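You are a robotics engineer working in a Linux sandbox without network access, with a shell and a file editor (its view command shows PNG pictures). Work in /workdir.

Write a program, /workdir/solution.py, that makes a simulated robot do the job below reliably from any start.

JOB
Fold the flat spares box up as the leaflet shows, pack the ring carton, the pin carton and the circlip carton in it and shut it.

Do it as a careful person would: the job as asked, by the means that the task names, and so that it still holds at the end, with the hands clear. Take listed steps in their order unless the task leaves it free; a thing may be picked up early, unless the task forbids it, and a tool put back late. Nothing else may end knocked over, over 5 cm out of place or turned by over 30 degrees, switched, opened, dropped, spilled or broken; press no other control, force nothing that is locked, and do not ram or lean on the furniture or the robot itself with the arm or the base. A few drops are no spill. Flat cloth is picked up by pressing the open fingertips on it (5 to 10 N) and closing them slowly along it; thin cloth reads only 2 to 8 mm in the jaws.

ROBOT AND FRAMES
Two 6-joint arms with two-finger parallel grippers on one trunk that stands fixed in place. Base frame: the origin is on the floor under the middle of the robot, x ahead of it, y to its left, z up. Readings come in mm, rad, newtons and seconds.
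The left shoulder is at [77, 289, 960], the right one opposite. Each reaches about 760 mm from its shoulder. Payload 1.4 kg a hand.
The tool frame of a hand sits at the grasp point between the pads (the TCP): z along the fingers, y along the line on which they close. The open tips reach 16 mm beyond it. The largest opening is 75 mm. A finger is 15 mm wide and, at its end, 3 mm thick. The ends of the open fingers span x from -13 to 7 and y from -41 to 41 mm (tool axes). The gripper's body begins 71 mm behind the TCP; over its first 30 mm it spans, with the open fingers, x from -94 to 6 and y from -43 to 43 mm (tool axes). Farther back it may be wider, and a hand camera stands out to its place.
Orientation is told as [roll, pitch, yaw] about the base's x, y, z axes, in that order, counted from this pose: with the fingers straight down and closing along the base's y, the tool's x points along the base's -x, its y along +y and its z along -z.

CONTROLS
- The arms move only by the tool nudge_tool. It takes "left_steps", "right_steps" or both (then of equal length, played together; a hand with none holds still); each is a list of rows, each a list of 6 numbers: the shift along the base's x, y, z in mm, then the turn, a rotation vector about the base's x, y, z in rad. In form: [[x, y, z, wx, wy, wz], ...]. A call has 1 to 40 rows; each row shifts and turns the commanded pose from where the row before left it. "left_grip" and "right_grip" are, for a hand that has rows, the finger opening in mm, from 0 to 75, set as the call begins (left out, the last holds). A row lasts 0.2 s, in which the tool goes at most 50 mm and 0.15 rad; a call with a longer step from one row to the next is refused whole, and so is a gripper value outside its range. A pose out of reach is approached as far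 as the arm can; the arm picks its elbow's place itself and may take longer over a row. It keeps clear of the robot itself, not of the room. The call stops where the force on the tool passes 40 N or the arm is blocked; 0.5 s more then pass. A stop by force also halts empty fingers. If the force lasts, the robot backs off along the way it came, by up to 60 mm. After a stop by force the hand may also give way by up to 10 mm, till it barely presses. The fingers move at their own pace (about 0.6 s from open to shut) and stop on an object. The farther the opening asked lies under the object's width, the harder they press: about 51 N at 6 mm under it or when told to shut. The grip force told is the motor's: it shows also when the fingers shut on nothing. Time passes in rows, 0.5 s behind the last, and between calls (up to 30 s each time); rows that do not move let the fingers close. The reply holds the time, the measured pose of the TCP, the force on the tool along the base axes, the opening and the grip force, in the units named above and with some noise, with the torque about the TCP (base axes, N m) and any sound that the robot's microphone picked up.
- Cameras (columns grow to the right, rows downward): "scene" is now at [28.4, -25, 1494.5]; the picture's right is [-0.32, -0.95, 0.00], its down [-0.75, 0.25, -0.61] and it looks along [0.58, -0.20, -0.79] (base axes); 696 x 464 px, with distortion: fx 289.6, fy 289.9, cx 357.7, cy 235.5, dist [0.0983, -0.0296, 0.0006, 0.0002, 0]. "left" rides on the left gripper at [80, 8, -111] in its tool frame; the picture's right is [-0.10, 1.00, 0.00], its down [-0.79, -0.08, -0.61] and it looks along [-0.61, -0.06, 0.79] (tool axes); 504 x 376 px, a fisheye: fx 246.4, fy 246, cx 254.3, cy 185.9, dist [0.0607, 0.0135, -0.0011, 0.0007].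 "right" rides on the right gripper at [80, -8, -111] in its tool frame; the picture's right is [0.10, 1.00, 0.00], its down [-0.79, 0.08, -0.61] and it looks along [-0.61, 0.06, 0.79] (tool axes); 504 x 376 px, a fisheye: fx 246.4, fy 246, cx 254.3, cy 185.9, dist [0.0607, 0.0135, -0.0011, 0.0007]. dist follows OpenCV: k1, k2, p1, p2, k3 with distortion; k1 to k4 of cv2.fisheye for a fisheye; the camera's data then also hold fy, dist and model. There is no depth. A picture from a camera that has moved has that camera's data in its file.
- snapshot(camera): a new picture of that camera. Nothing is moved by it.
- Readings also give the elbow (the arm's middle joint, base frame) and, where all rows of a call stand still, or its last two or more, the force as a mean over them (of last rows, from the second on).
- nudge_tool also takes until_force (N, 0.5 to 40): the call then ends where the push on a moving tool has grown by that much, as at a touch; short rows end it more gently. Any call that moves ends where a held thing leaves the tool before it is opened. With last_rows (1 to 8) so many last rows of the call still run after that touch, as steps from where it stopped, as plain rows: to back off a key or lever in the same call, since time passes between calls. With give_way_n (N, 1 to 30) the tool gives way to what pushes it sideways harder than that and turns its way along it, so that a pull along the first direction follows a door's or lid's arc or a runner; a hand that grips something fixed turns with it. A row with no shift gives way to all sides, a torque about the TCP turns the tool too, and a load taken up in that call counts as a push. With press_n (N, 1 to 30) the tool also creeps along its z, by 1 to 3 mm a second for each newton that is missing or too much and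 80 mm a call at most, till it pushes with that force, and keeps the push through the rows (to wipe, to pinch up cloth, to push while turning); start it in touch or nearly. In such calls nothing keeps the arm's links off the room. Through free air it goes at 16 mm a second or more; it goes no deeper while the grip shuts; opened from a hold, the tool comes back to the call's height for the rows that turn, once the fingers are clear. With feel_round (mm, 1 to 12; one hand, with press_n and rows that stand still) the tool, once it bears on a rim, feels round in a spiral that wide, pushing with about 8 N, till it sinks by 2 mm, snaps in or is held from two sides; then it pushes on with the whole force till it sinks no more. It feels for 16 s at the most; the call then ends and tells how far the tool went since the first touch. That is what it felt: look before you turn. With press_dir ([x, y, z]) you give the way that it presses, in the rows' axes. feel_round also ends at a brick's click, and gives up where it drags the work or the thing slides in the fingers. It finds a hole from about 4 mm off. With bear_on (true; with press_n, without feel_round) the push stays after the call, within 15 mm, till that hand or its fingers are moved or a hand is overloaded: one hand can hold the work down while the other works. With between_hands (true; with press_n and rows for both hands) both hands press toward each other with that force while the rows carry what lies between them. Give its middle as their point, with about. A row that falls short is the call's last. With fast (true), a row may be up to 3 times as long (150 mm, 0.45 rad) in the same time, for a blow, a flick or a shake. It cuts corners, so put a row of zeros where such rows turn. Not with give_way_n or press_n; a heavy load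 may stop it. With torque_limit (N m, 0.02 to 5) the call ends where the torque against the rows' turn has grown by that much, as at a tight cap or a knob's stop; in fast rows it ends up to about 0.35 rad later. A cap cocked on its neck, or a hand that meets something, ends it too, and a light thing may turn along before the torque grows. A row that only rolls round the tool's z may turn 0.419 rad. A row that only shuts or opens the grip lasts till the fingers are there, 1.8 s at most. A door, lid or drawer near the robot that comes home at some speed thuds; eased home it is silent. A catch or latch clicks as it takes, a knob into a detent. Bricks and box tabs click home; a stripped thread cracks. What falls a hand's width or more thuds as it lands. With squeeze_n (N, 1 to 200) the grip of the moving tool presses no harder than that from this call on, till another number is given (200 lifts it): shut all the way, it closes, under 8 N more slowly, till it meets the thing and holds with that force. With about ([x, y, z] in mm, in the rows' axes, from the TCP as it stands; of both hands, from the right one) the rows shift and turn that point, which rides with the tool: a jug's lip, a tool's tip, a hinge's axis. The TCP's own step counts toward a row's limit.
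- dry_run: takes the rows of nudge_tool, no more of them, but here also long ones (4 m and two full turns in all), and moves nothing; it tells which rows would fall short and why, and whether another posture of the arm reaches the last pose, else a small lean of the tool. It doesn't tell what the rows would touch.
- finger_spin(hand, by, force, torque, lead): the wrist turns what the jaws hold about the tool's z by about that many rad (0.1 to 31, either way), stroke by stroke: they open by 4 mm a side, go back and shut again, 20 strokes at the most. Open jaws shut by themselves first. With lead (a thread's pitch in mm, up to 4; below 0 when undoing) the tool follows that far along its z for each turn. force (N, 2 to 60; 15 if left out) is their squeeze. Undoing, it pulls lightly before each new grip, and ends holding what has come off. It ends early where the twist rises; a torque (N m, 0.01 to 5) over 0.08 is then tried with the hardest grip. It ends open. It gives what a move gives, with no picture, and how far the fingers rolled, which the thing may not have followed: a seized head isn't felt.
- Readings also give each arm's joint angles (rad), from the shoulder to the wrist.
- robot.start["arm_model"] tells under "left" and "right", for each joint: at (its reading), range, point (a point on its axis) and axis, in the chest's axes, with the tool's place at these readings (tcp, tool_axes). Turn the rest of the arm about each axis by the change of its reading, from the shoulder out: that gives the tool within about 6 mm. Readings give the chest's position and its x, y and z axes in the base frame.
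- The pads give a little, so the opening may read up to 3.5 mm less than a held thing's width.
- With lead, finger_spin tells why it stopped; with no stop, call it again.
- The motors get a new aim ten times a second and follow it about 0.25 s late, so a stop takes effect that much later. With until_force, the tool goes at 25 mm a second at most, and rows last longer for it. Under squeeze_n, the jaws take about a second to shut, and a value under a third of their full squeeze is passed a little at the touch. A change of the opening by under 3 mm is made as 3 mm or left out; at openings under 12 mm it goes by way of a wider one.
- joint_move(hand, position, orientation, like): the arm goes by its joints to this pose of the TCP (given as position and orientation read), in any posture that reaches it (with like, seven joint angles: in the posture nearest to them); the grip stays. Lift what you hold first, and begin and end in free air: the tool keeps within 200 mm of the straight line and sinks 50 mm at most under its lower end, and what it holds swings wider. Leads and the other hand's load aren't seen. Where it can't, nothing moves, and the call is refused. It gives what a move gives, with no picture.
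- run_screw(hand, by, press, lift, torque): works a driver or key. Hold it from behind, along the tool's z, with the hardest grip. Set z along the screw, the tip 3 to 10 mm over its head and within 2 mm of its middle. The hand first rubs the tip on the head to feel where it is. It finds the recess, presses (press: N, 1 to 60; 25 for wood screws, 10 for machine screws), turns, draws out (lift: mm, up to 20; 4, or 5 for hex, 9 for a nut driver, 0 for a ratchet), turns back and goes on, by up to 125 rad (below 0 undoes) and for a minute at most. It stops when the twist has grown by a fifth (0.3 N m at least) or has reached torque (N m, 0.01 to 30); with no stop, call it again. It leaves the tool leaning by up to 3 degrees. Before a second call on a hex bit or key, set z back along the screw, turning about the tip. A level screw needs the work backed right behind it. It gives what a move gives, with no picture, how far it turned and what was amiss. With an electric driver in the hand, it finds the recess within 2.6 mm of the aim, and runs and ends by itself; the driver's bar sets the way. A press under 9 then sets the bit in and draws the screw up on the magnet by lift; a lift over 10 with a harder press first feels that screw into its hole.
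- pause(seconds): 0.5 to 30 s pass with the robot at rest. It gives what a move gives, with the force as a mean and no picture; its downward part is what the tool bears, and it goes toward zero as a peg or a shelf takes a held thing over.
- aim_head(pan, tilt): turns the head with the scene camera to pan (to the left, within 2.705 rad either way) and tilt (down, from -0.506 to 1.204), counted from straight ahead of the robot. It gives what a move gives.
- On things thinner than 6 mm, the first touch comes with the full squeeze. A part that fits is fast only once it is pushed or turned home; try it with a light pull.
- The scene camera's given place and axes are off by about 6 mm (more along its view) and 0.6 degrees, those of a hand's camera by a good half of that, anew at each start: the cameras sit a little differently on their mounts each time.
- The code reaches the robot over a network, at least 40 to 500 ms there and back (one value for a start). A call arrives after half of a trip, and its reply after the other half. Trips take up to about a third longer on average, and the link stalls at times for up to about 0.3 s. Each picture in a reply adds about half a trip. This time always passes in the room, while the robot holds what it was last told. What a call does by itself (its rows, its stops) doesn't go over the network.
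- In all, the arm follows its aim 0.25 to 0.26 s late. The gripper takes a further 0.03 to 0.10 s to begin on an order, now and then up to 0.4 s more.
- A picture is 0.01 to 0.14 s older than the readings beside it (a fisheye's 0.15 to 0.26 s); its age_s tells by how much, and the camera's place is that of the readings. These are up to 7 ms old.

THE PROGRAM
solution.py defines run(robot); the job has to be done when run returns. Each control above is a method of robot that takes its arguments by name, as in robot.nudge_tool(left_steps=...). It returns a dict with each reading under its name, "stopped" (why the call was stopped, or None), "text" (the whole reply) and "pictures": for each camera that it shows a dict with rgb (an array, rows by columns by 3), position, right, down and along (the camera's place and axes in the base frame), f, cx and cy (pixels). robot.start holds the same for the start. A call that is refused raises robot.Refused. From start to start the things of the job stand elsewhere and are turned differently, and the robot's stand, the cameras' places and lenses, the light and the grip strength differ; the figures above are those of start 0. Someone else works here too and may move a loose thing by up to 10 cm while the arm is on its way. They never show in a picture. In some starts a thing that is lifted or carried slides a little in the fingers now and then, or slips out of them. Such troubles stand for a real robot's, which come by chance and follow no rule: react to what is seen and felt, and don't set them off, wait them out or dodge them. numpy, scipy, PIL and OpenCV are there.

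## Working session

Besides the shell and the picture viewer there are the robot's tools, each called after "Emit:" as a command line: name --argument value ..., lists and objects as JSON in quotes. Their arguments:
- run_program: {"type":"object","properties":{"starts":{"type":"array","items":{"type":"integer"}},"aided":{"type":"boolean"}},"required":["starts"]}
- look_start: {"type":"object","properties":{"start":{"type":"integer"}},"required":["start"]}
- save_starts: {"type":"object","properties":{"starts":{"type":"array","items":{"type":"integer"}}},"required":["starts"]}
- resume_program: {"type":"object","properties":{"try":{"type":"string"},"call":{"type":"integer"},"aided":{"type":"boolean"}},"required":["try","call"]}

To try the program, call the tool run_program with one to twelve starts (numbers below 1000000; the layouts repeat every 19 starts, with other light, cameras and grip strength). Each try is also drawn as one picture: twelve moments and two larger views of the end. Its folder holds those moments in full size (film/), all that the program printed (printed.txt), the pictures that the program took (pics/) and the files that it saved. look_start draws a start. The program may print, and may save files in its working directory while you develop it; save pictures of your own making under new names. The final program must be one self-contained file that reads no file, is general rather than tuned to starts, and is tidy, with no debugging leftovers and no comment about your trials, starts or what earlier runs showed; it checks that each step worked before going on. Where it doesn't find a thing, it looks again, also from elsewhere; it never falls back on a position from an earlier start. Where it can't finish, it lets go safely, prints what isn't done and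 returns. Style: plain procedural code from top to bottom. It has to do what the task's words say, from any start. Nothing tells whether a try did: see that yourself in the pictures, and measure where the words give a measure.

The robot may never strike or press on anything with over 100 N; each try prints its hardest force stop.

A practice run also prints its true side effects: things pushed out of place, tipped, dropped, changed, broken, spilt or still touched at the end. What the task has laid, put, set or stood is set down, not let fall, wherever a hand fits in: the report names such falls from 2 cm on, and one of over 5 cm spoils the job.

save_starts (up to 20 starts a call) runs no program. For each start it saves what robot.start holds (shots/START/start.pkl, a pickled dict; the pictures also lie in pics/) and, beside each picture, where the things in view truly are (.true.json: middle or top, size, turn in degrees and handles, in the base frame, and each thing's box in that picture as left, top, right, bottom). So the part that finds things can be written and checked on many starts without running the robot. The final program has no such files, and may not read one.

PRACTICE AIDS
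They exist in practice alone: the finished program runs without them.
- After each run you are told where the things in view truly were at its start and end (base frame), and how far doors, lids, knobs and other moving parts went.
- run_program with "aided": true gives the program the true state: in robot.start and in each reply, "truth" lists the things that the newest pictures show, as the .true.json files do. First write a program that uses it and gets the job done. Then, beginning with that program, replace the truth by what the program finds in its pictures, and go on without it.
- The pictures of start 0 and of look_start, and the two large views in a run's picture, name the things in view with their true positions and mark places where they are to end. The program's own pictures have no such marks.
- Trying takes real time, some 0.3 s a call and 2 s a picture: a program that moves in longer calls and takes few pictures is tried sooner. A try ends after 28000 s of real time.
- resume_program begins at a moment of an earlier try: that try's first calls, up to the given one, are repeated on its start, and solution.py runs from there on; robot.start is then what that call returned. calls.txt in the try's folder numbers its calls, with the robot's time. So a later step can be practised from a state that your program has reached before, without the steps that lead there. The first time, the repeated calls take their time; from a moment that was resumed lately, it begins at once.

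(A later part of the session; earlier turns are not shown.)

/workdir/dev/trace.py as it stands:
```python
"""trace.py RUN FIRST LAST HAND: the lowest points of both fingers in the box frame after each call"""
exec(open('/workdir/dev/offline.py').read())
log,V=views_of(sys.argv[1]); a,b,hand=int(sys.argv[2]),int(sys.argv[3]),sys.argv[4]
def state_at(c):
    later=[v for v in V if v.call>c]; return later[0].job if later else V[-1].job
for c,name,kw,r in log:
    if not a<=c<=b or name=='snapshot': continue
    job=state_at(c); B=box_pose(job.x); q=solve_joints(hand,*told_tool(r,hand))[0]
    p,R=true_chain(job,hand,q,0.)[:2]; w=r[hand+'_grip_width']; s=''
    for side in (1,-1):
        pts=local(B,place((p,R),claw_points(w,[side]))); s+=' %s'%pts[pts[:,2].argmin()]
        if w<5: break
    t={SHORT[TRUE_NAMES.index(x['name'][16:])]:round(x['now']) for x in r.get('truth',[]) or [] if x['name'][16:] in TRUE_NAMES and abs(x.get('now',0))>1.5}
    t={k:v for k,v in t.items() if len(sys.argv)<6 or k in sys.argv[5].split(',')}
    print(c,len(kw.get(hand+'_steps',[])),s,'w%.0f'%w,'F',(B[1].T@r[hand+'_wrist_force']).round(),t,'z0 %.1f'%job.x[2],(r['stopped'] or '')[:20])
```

```bash
cd /workdir && grep -v '^$' runs/097_start71/out.txt | sed -n '/--- raise_front/,$p' | cut -c1-175 | head -48; python3 dev/trace.py 097_start71 308 341 right fr,rim,in,s-,s+,fe-,fe+ | cut -c1-190
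```

```text
--- raise_front at call 263, clock 558
 263 >> pry inner: r 0.0/0.4 at [ -15. -171.] z [   0.   -0. -100.] hold [0, 0] [ -0.  -0. 100.] var 0.0 0s
 267 r 90/101 box 349 42 y14 (-1 +1 -0)
      press[w74.6 g0 z27 I104,3.2 O178,0.4 t0] shut[w72.5 g5 z25 I104,3.0 O177,0.3 t0] 30[w59.3 g9 z24 I110,3.4 O161,33.0 t16]  278 r 86/94 94/97 113/115 box 350 40 y14 (-4 +1
 278 >> lift inner: r 0.3/1.8 at [ -15. -171.] z [ 46.   5. -89.] hold [64. 20.] [  1. -45. -89.] var 0.0 1s
 283 r 62/81 box 350 40 y14 (-4 +2 +0) rim 2/14 in 9/3
       pushed 100% 3.1 N  s- 75 fe- 83 s+ 74 fe+ 83 fr 70 rim 14 in 22
 300 r 69/86 42/61 58/72 box 350 40 y14 (-3 +1 +1) fe- 77 fe+ 76/73 fr 36 rim 5/12 in 12/1
--- lock_front at call 300, clock 637
 300 >> roll inner: r 0.1/1.7 at 12 z [   0.   -0. -100.] hold [ 0. 40.] [-19. -57. -80.] var 0.0 1s
 305 r 54/67 box 350 41 y14 (-4 +0 +1) rim 5/12 in 12/1
       pushed 96% 7.2 N  fe- 123 fe+ 124 fr 98 rim 37 in 33
 340 !! the inner wall was not caught  s- 79 fe- 80 s+ 78 fe+ 80 fr 56 rim 19 in 67
 348 A 197/198 box 348 44 y14 (-2 +0 +0) fe- 80/105MISS rim 19/59MISS in 67/30MISS
 348 >> roll inner: r 0.1/1.7 at 0 z [   0.   -0. -100.] hold [ 0. 40.] [-10. -67. -74.] var 0.5 1s
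 354 r 76/123 62/98 106/108 box 348 44 y14 (-3 +1 +0) s- 79/92MISS fe- 80/105MISS rim 19/59MISS in 67/31MISS
       pushed 91% 6.2 N  s- 81 fe- 112 s+ 82 fe+ 114 fr 93 rim 22 in 72
 372 !! the inner wall was not caught  s- 75 fe- 80 s+ 75 fe+ 79 fr 60 rim 9 in 26
 380 A 179/182 box 346 47 y14 (-2 +1 +0) fe- 78/105MISS rim 9/32MISS in 28/6MISS
 380 >> roll inner: r 1.0/2.8 at 12 z [ 26.  -0. -97.] hold [-32.  40.] [ -9. -30. -95.] var 1.0 1s
 386 r 56/80 68/97 100/107 box 346 47 y14 (-2 +1 +0) s- 75/87 fe- 78/105MISS be- 78/72 fr 56 rim 9/30MISS in 28/7MISS
       pushed 100% 5.1 N  s- 78 fe- 98 s+ 78 fe+ 98 fr 92 rim 15 in 73
 414 !! the inner wall was not caught  fe- 80 fe+ 80 fr 56 rim 11 in 66
 422 A 196/198 box 345 46 y13 (-2 +1 +0) fe- 80/104MISS be- 78/72 rim 11/56MISS in 66/25MISS
 422 >> roll inner: r 0.2/2.1 at -12 z [   0.   -0. -100.] hold [ 0. 40.] [ -9. -67. -74.] var 1.5 1s
 428 r 79/129 34/66 109/112 box 346 45 y13 (-3 +1 +0) s- 79/92MISS fe- 80/104MISS be- 78/71 rim 11/56MISS in 66/27MISS
       pushed 100% 5.6 N  fe- 107 fe+ 109 fr 93 rim 15 in 76
   [438] stopped in row 4 (right hand): the force on the tool passed its limit at 40 N (the readings are from after the stop); the commanded pose is now the measured one
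 438 !! the right hand was stopped at the box  s- 86 fe- 90 s+ 86 fe+ 90 fr 90 rim 29 in 120
 446 A 196/198 box 348 38 y13 (-2 +1 +1) fe- 80/104MISS be- 78/71 s+ 78 rim 13/59MISS in 68/27MISS
 446 >> roll inner: r 0.9/2.9 at 0 z [-13.  -0. -99.] hold [ 0. 40.] [-10. -67. -74.] var 2.0 1s
 452 r 76/143 64/99 105/109 box 348 38 y13 (-2 +2 +1) s- 79/91MISS fe- 80/105MISS fe+ 80 fr 56/53 rim 13/58MISS in 68/28MISS
       pushed 98% 5.9 N  fe- 107 fe+ 109 fr 93 in 77
 470 !! the inner wall was not caught  s- 75 fe- 82 s+ 74 fe+ 81 fr 66 in 73
 478 A 193/197 box 343 47 y13 (-3 +0 +1) fe- 78/107MISS rim 13/58MISS in 68/28MISS
 478 >> roll inner: r 1.1/3.4 at 12 z [ 13.  -0. -99.] hold [ 0. 40.] [ -9. -67. -74.] var 2.5 1s
 484 r 64/104 33/70 111/120 box 343 46 y13 (-3 +1 +1) s- 75/90MISS fe- 78/107MISS fe+ 77 fr 56/53 rim 13/57MISS in 68/29MISS
       pushed 83% 6.1 N  s- 78 fe- 114 s+ 78 fe+ 116 fr 95
 502 !! the inner wall was not caught  fe- 80 s+ 75 fe+ 79 fr 59 rim 7 in 33
 510 A 160/160 box 339 50 y13 (-2 +1 +1) fe- 78/104MISS rim 7/38MISS in 33/6MISS
 510 !! the inner wall's tabs have not clicked home 
Traceback (most recent call last):
  File "solution.py", line 3191, in run
  File "solution.py", line 2477, in lock_front
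<run_path>.Failed: the inner wall's tabs have not clicked home
--- fail at call 510, clock 1127
308 4  [   6.4 -114.5   76.6] [   6.6 -183.    76.8] w66 F [-1. -2. -3.] {'in': 14, 'rim': 7, 'fr': 56, 's-': 75, 's+': 73, 'fe+': 77, 'fe-': 78} z0 745.6 
309 4  [  16.6 -102.7   80.7] [  16.7 -171.2   80. ] w66 F [-9. -4. -0.] {'in': 15, 'rim': 8, 'fr': 63, 's-': 74, 'fe+': 80, 's+': 73, 'fe-': 80} z0 745.6 
310 4  [ 16.4 -86.4  83.4] [  16.5 -154.9   83.9] w66 F [-9. -5. -0.] {'in': 16, 'rim': 9, 'fr': 71, 'fe+': 83, 's-': 73, 's+': 72, 'fe-': 83} z0 745.6 
311 4  [ 16.  -73.   84.5] [  16.  -141.5   84.5] w66 F [-9. -5. -1.] {'in': 17, 'rim': 10, 'fr': 78, 'fe+': 85, 's-': 73, 's+': 72, 'fe-': 85} z0 745.6 
312 4  [ 16.  -60.1  83.7] [  16.  -128.4   83.4] w66 F [-10.  -6.  -0.] {'in': 17, 'rim': 10, 'fr': 88, 'fe+': 89, 's-': 73, 'fe-': 89, 's+': 72} z0 745.6 
313 4  [ 16.4 -45.5  78.5] [  16.5 -113.8   78.4] w66 F [-7. -6.  2.] {'in': 21, 'rim': 14, 'fr': 95, 'fe+': 105, 's-': 73, 'fe-': 106, 's+': 72} z0 745.6 
314 4  [ 16.6 -35.3  70.4] [  16.8 -103.6   70.3] w66 F [-8. -6.  5.] {'in': 27, 'rim': 24, 'fr': 97, 'fe+': 114, 'fe-': 116, 's-': 72, 's+': 72} z0 745.6 
315 4  [ 16.1 -31.3  63.2] [ 16.2 -99.6  63. ] w66 F [-0. -4. 11.] {'rim': 31, 'in': 31, 'fr': 98, 'fe+': 118, 'fe-': 118, 's-': 71, 's+': 72} z0 745.6 
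316 4  [ 16.2 -30.7  60.9] [ 16.3 -99.   60.7] w66 F [-4. -5. 12.] {'rim': 32, 'in': 32, 'fr': 98, 'fe+': 119, 'fe-': 120, 's-': 72, 's+': 72} z0 745.6 
317 4  [ 16.2 -30.9  60. ] [ 16.2 -99.2  59.8] w66 F [-2. -3. 11.] {'rim': 34, 'in': 33, 'fr': 98, 'fe+': 120, 'fe-': 120, 's-': 72, 's+': 73} z0 745.6 
318 4  [ 16.2 -29.9  58.9] [ 16.3 -98.2  58.5] w66 F [ 0. -4. 12.] {'rim': 36, 'in': 33, 'fr': 98, 'fe+': 123, 'fe-': 122, 's-': 73, 's+': 73} z0 745.6 
319 4  [ 16.  -29.6  58.1] [ 16.2 -97.9  57.6] w66 F [ 2. -2. 12.] {'rim': 36, 'in': 33, 'fr': 98, 'fe+': 124, 'fe-': 123, 's-': 74, 's+': 73} z0 745.6 
320 4  [ 15.9 -29.7  57.8] [ 16.1 -98.   57.4] w66 F [ 2. -2. 13.] {'rim': 37, 'in': 33, 'fr': 98, 'fe+': 124, 'fe-': 123, 's-': 74, 's+': 73} z0 745.6 
321 4  [  6.3 -41.3  71.1] [   6.3 -109.8   70.9] w66 F [6. 4. 0.] {'in': 25, 'rim': 29, 'fr': 94, 'fe+': 106, 'fe-': 106, 's-': 73, 's+': 73} z0 745.6 
322 0  [ 17.1 -41.4  71.2] [  17.1 -109.9   71.1] w66 F [5. 2. 0.] {'in': 25, 'rim': 29, 'fr': 94, 'fe+': 105, 'fe-': 105, 's-': 73, 's+': 73} z0 745.6 
323 3  [  5.5 -34.2  60.3] [   5.8 -102.7   60.1] w66 F [-1. -2. 11.] {'rim': 35, 'in': 36, 'fr': 94, 'fe+': 108, 'fe-': 108, 's-': 77, 's+': 77} z0 745.6 
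324 3  [ 17.6 -37.3  54.6] [  17.6 -106.    53.1] w66 F [-1.  2. 20.] {'rim': 32, 'in': 47, 'fr': 94, 'fe+': 109, 'fe-': 109, 's-': 78, 's+': 78} z0 745.6 
325 0  [ 17.8 -37.8  48.2] [  17.9 -106.5   46.5] w66 F [-1.  2. 17.] {'rim': 34, 'in': 59, 'fr': 93, 'fe+': 109, 'fe-': 110, 's-': 82, 's+': 82} z0 745.6 
326 0  [ 17.6 -38.7  45.6] [  17.6 -107.1   43.9] w66 F [-0.  3. 15.] {'rim': 34, 'in': 64, 'fr': 92, 'fe+': 108, 'fe-': 109, 's-': 84, 's+': 84} z0 745.6 
327 0  [ 17.5 -39.5  43.2] [  17.5 -108.    41.7] w66 F [ 0.  2. 14.] {'rim': 34, 'in': 70, 'fr': 91, 'fe+': 107, 'fe-': 107, 's-': 85, 's+': 85} z0 745.6 
328 5  [ 18.2 -38.3  60.9] [  18.3 -106.8   61.1] w66 F [-1. -0. -2.] {'rim': 27, 'in': 54, 'fr': 89, 'fe+': 90, 'fe-': 90, 's-': 82, 's+': 82} z0 745.6 
329 0  [ 18.1 -38.6  61.7] [  18.1 -107.1   61.9] w66 F [-2. -1. -2.] {'rim': 26, 'in': 53, 'fr': 89, 'fe+': 90, 'fe-': 90, 's-': 82, 's+': 82} z0 745.6 
330 3  [ 16.3 -35.9  43.8] [  16.2 -104.2   43.3] w66 F [ 2. -2.  9.] {'rim': 34, 'in': 72, 'fr': 91, 'fe+': 94, 'fe-': 94, 's-': 82, 's+': 82} z0 745.6 
331 3  [  6.6 -39.6  38. ] [   7.1 -108.1   38.5] w66 F [ 2.  2. 12.] {'rim': 31, 'in': 86, 'fr': 91, 'fe+': 93, 'fe-': 93, 's-': 82, 's+': 82} z0 745.6 
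332 5  [ 17.3 -46.2  30.8] [  17.5 -114.9   28.6] w66 F [ 2.  3. 20.] {'rim': 32, 'fr': 91, 'in': 98, 'fe+': 92, 'fe-': 92, 's-': 84, 's+': 84} z0 745.6 
333 5  [ 17.9 -45.7  22.2] [  18.2 -114.7   20.9] w66 F [-1.  3. 14.] {'rim': 36, 'fr': 91, 'in': 105, 'fe+': 92, 'fe-': 92, 's-': 85, 's+': 85} z0 745.6 
334 9  [  6.3 -35.5  -0.2] [  6.6 -77.5  -1.7] w40 F [-9. -3.  5.] {'fr': 87, 'in': 101, 'rim': 30, 'fe+': 89, 'fe-': 89, 's+': 86, 's-': 86} z0 745.6 
335 8  [  6.2 -37.2   1.4] [  6.5 -78.8   0.1] w39 F [ 4.  5. -6.] {'fr': 87, 'in': 103, 'rim': 28, 'fe+': 89, 'fe-': 89, 's+': 86, 's-': 86} z0 745.6 
336 8  [  6.  -38.    1.3] [  6.4 -78.9   0. ] w38 F [ 3.  5. -5.] {'fr': 87, 'in': 109, 'rim': 23, 'fe+': 89, 'fe-': 89, 's+': 86, 's-': 86} z0 745.6 
337 8  [  5.8 -38.7   1.3] [  6.2 -78.9   0. ] w38 F [ 5.  7. -5.] {'fr': 87, 'in': 113, 'rim': 19, 'fe+': 89, 'fe-': 89, 's+': 86, 's-': 86} z0 745.6 
338 8  [  5.8 -39.    1.3] [  6.2 -78.9   0. ] w37 F [ 6.  7. -5.] {'fr': 87, 'in': 114, 'rim': 18, 'fe+': 89, 'fe-': 89, 's+': 86, 's-': 86} z0 745.6 
339 8  [  5.8 -39.4   1.3] [  6.2 -79.1   0. ] w37 F [ 8.  8. -5.] {'fr': 87, 'in': 114, 'rim': 18, 'fe+': 89, 'fe-': 89, 's+': 86, 's-': 86} z0 745.6 
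340 3  [ 14.1 -36.1   3.2] [  14.3 -113.5    4.3] w75 F [ 9.  4. -2.] {'fr': 56, 'rim': 19, 'in': 67, 'fe+': 80, 'fe-': 80, 's-': 79, 's+': 78} z0 745.6 
341 6  [ 15.2 -37.7  77.5] [  15.9 -115.1   79. ] w75 F [-0.  1. -3.] {'in': 67, 'rim': 19, 'fr': 56, 'fe+': 80, 'fe-': 80, 's-': 79, 's+': 78} z0 745.6 
```

```bash
cd /workdir && grep -v '^$' runs/097_start67/out.txt | sed -n '/--- pack/,$p' | cut -c1-175 | head -16; grep -v '^$' runs/095_start48/out.txt | sed -n '/--- pack/,/--- shut/p' | cut -c1-175 | grep '>>'; python3 dev/trace.py 097_start66 294 303 right fr,rim,in | cut -c1-190
```

```text
--- pack_cartons at call 496, clock 1067
 496 >> pack lid: r 0.0/0.1 at [-48.   4.   0.] z [   0.   -0. -100.] hold [0, 0] [  0.   0. 100.] var 0.0 1s
 513 r 88/109 box 378 56 y23 (+2 -7 +0) bk 20/24
 524 !! the hands cannot get at the box 
 530 A 271/276 box 378 56 y23 (-0 -2 +0)
 530 !! the hands cannot get at the box 
 534 A 269/277 box 378 56 y23 (-0 -2 +0)
 534 !! the hands cannot get at the box 
 538 A 267/277 box 378 56 y23 (-0 -2 +1)
 538 !! the hands cannot get at the box 
 542 A 268/276 box 378 56 y23 (-0 -2 +1)
 542 !! the hands cannot get at the box 
 546 A 267/276 box 378 56 y23 (-0 -2 +0)
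 546 !! the hands cannot get at the box 
 550 A 268/276 box 378 56 y23 (-0 -2 +0)
 550 !! the hands cannot get at the box 
 525 >> pack lid: r 0.0/0.1 at [-48.   4.   0.] z [   0.   -0. -100.] hold [0, 0] [ -0.  -0. 100.] var 0.0 1s
 554 >> pack lid: r 0.0/11.9 at [ -89. -173.    5.] z [-58.   4. -81.] hold [0, 0] [ -0.   0. 100.] var 0.0 1s
 580 >> pack lid: l 0.0/0.3 at [56.  4.  2.] z [  3. -12. -99.] hold [0, 0] [  0.  -0. 100.] var 0.0 1s
 584 >> pack lid: r 0.0/0.6 at [56.  4.  2.] z [ -8.  35. -93.] hold [0, 0] [  0.  -0. 100.] var 0.5 1s
 605 >> pack lid: r 0.0/0.9 at [56.  4.  2.] z [-13.  56. -82.] hold [0, 0] [  0.  -0. 100.] var 0.5 1s
 628 >> pack lid: r 0.0/0.0 at [16.  4.  2.] z [ 12.  -1. -99.] hold [0, 0] [  0.  -0. 100.] var 0.0 0s
 631 >> pack lid: r 0.0/0.0 at [16.  4.  2.] z [ 11.   6. -99.] hold [0, 0] [  0.  -0. 100.] var 0.0 0s
294 3  [ -5.9 -33.6  61.1] [  -5.7 -101.9   60. ] w66 F [-1.  1. 10.] {'rim': 52, 'in': 12, 'fr': 97} z0 741.8 
295 3  [ -6.  -33.9  58. ] [  -5.5 -102.7   56.2] w66 F [ 2.  7. 14.] {'rim': 55, 'in': 13, 'fr': 97} z0 741.8 
296 0  [ -5.7 -34.   55.9] [  -5.2 -102.8   53.9] w66 F [ 0.  5. 12.] {'rim': 60, 'in': 13, 'fr': 96} z0 741.8 
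297 0  [ -6.1 -34.5  54.9] [  -5.4 -103.2   52.9] w66 F [ 1.  5. 11.] {'rim': 61, 'in': 13, 'fr': 96} z0 741.8 
298 0  [ -6.1 -34.7  54.4] [  -5.4 -103.5   52.5] w66 F [-1.  4. 11.] {'rim': 63, 'in': 12, 'fr': 95} z0 741.8 
299 4  [  4.8 -40.6  65.9] [   4.8 -109.    65.4] w66 F [-0. -0. -1.] {'rim': 57, 'in': 7, 'fr': 91} z0 741.8 
300 0  [  4.6 -41.2  67. ] [   4.6 -109.6   66.7] w66 F [-2. -2. -1.] {'rim': 57, 'in': 7, 'fr': 90} z0 741.8 
301 3  [ -8.4 -33.4  56.8] [  -8.4 -101.8   56.2] w66 F [-3. -5.  9.] {'rim': 64, 'in': 12, 'fr': 93} z0 741.8 
302 3  [  3.9 -41.   34.9] [   4.2 -109.8   35.9] w66 F [-2.  4. 10.] {'rim': 93, 'fr': 87, 'in': 25} z0 741.8 
303 5  [ -4.2 -45.5   1.7] [  -4.3 -113.9    1.9] w66 F [ 1. -0.  1.] {'fr': 89, 'in': 68, 'rim': 92} z0 741.8 stopped in row 5 (ri
```

```bash
cd /workdir; wc -l src/*.py; ls runs | tail -15; cat build.py
```

```text
   303 src/a_base.py
   227 src/b_state.py
   271 src/c_vision.py
   163 src/d_things.py
   200 src/e_motion.py
   215 src/f_clear.py
   138 src/g_survey.py
   174 src/h_hold.py
   270 src/i_fold.py
    75 src/i_pry.py
   193 src/j_slide.py
   263 src/k_walls.py
   196 src/l_lid.py
   193 src/m_pack.py
   223 src/n_shut.py
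    91 src/z_dev.py
  3195 total
095_start50
095_start53
095_start54
095_start56
096_start42
097_start58
097_start60
097_start62
097_start64
097_start65
097_start66
097_start67
097_start70
097_start71
097_start74
#!/usr/bin/env python3
"""build.py EXPERIMENT [RUN LABEL]: joins src/*.py and a dev script into solution.py"""
import sys,glob,base64,pickle
parts=[f for f in sorted(glob.glob('/workdir/src/[a-y]_*.py'))]
s=''.join(open(f).read() for f in parts)
if sys.argv[1]!='final':
    res='None'
    if len(sys.argv)>2:
        d=sorted(glob.glob('/workdir/runs/'+(sys.argv[2] if '_' in sys.argv[2] else '%03d_*'%int(sys.argv[2]))))[0]
        b=open(f'{d}/ckpt_{sys.argv[3]}.pkl','rb').read()
        res=repr((sys.argv[4] if len(sys.argv)>4 else '',base64.b64encode(b).decode())); print('resume',d.split('/')[-1],'call',pickle.loads(b)[0])
    s+='\n\nRESUME = '+res+'\n'+open('/workdir/src/z_dev.py').read()+open('/workdir/dev/common.py').read()+'\n\n'+open(f'/workdir/dev/{sys.argv[1]}.py').read()
open('/workdir/solution.py','w').write(s.rstrip()+'\n')
compile(s,'solution.py','exec')
import os,builtins,dis,types
os.makedirs('/tmp/chk',exist_ok=True); os.chdir('/tmp/chk'); g={'__name__':'x'}; code=compile(s,'solution.py','exec'); exec(code,g)
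def names(c):
    for i in dis.get_instructions(c):
        if i.opname=='LOAD_GLOBAL' and i.argval not in g and not hasattr(builtins,i.argval): print('UNDEFINED',i.argval,'in',c.co_name)
    for k in c.co_consts:
        if isinstance(k,types.CodeType): names(k)
names(code)
```

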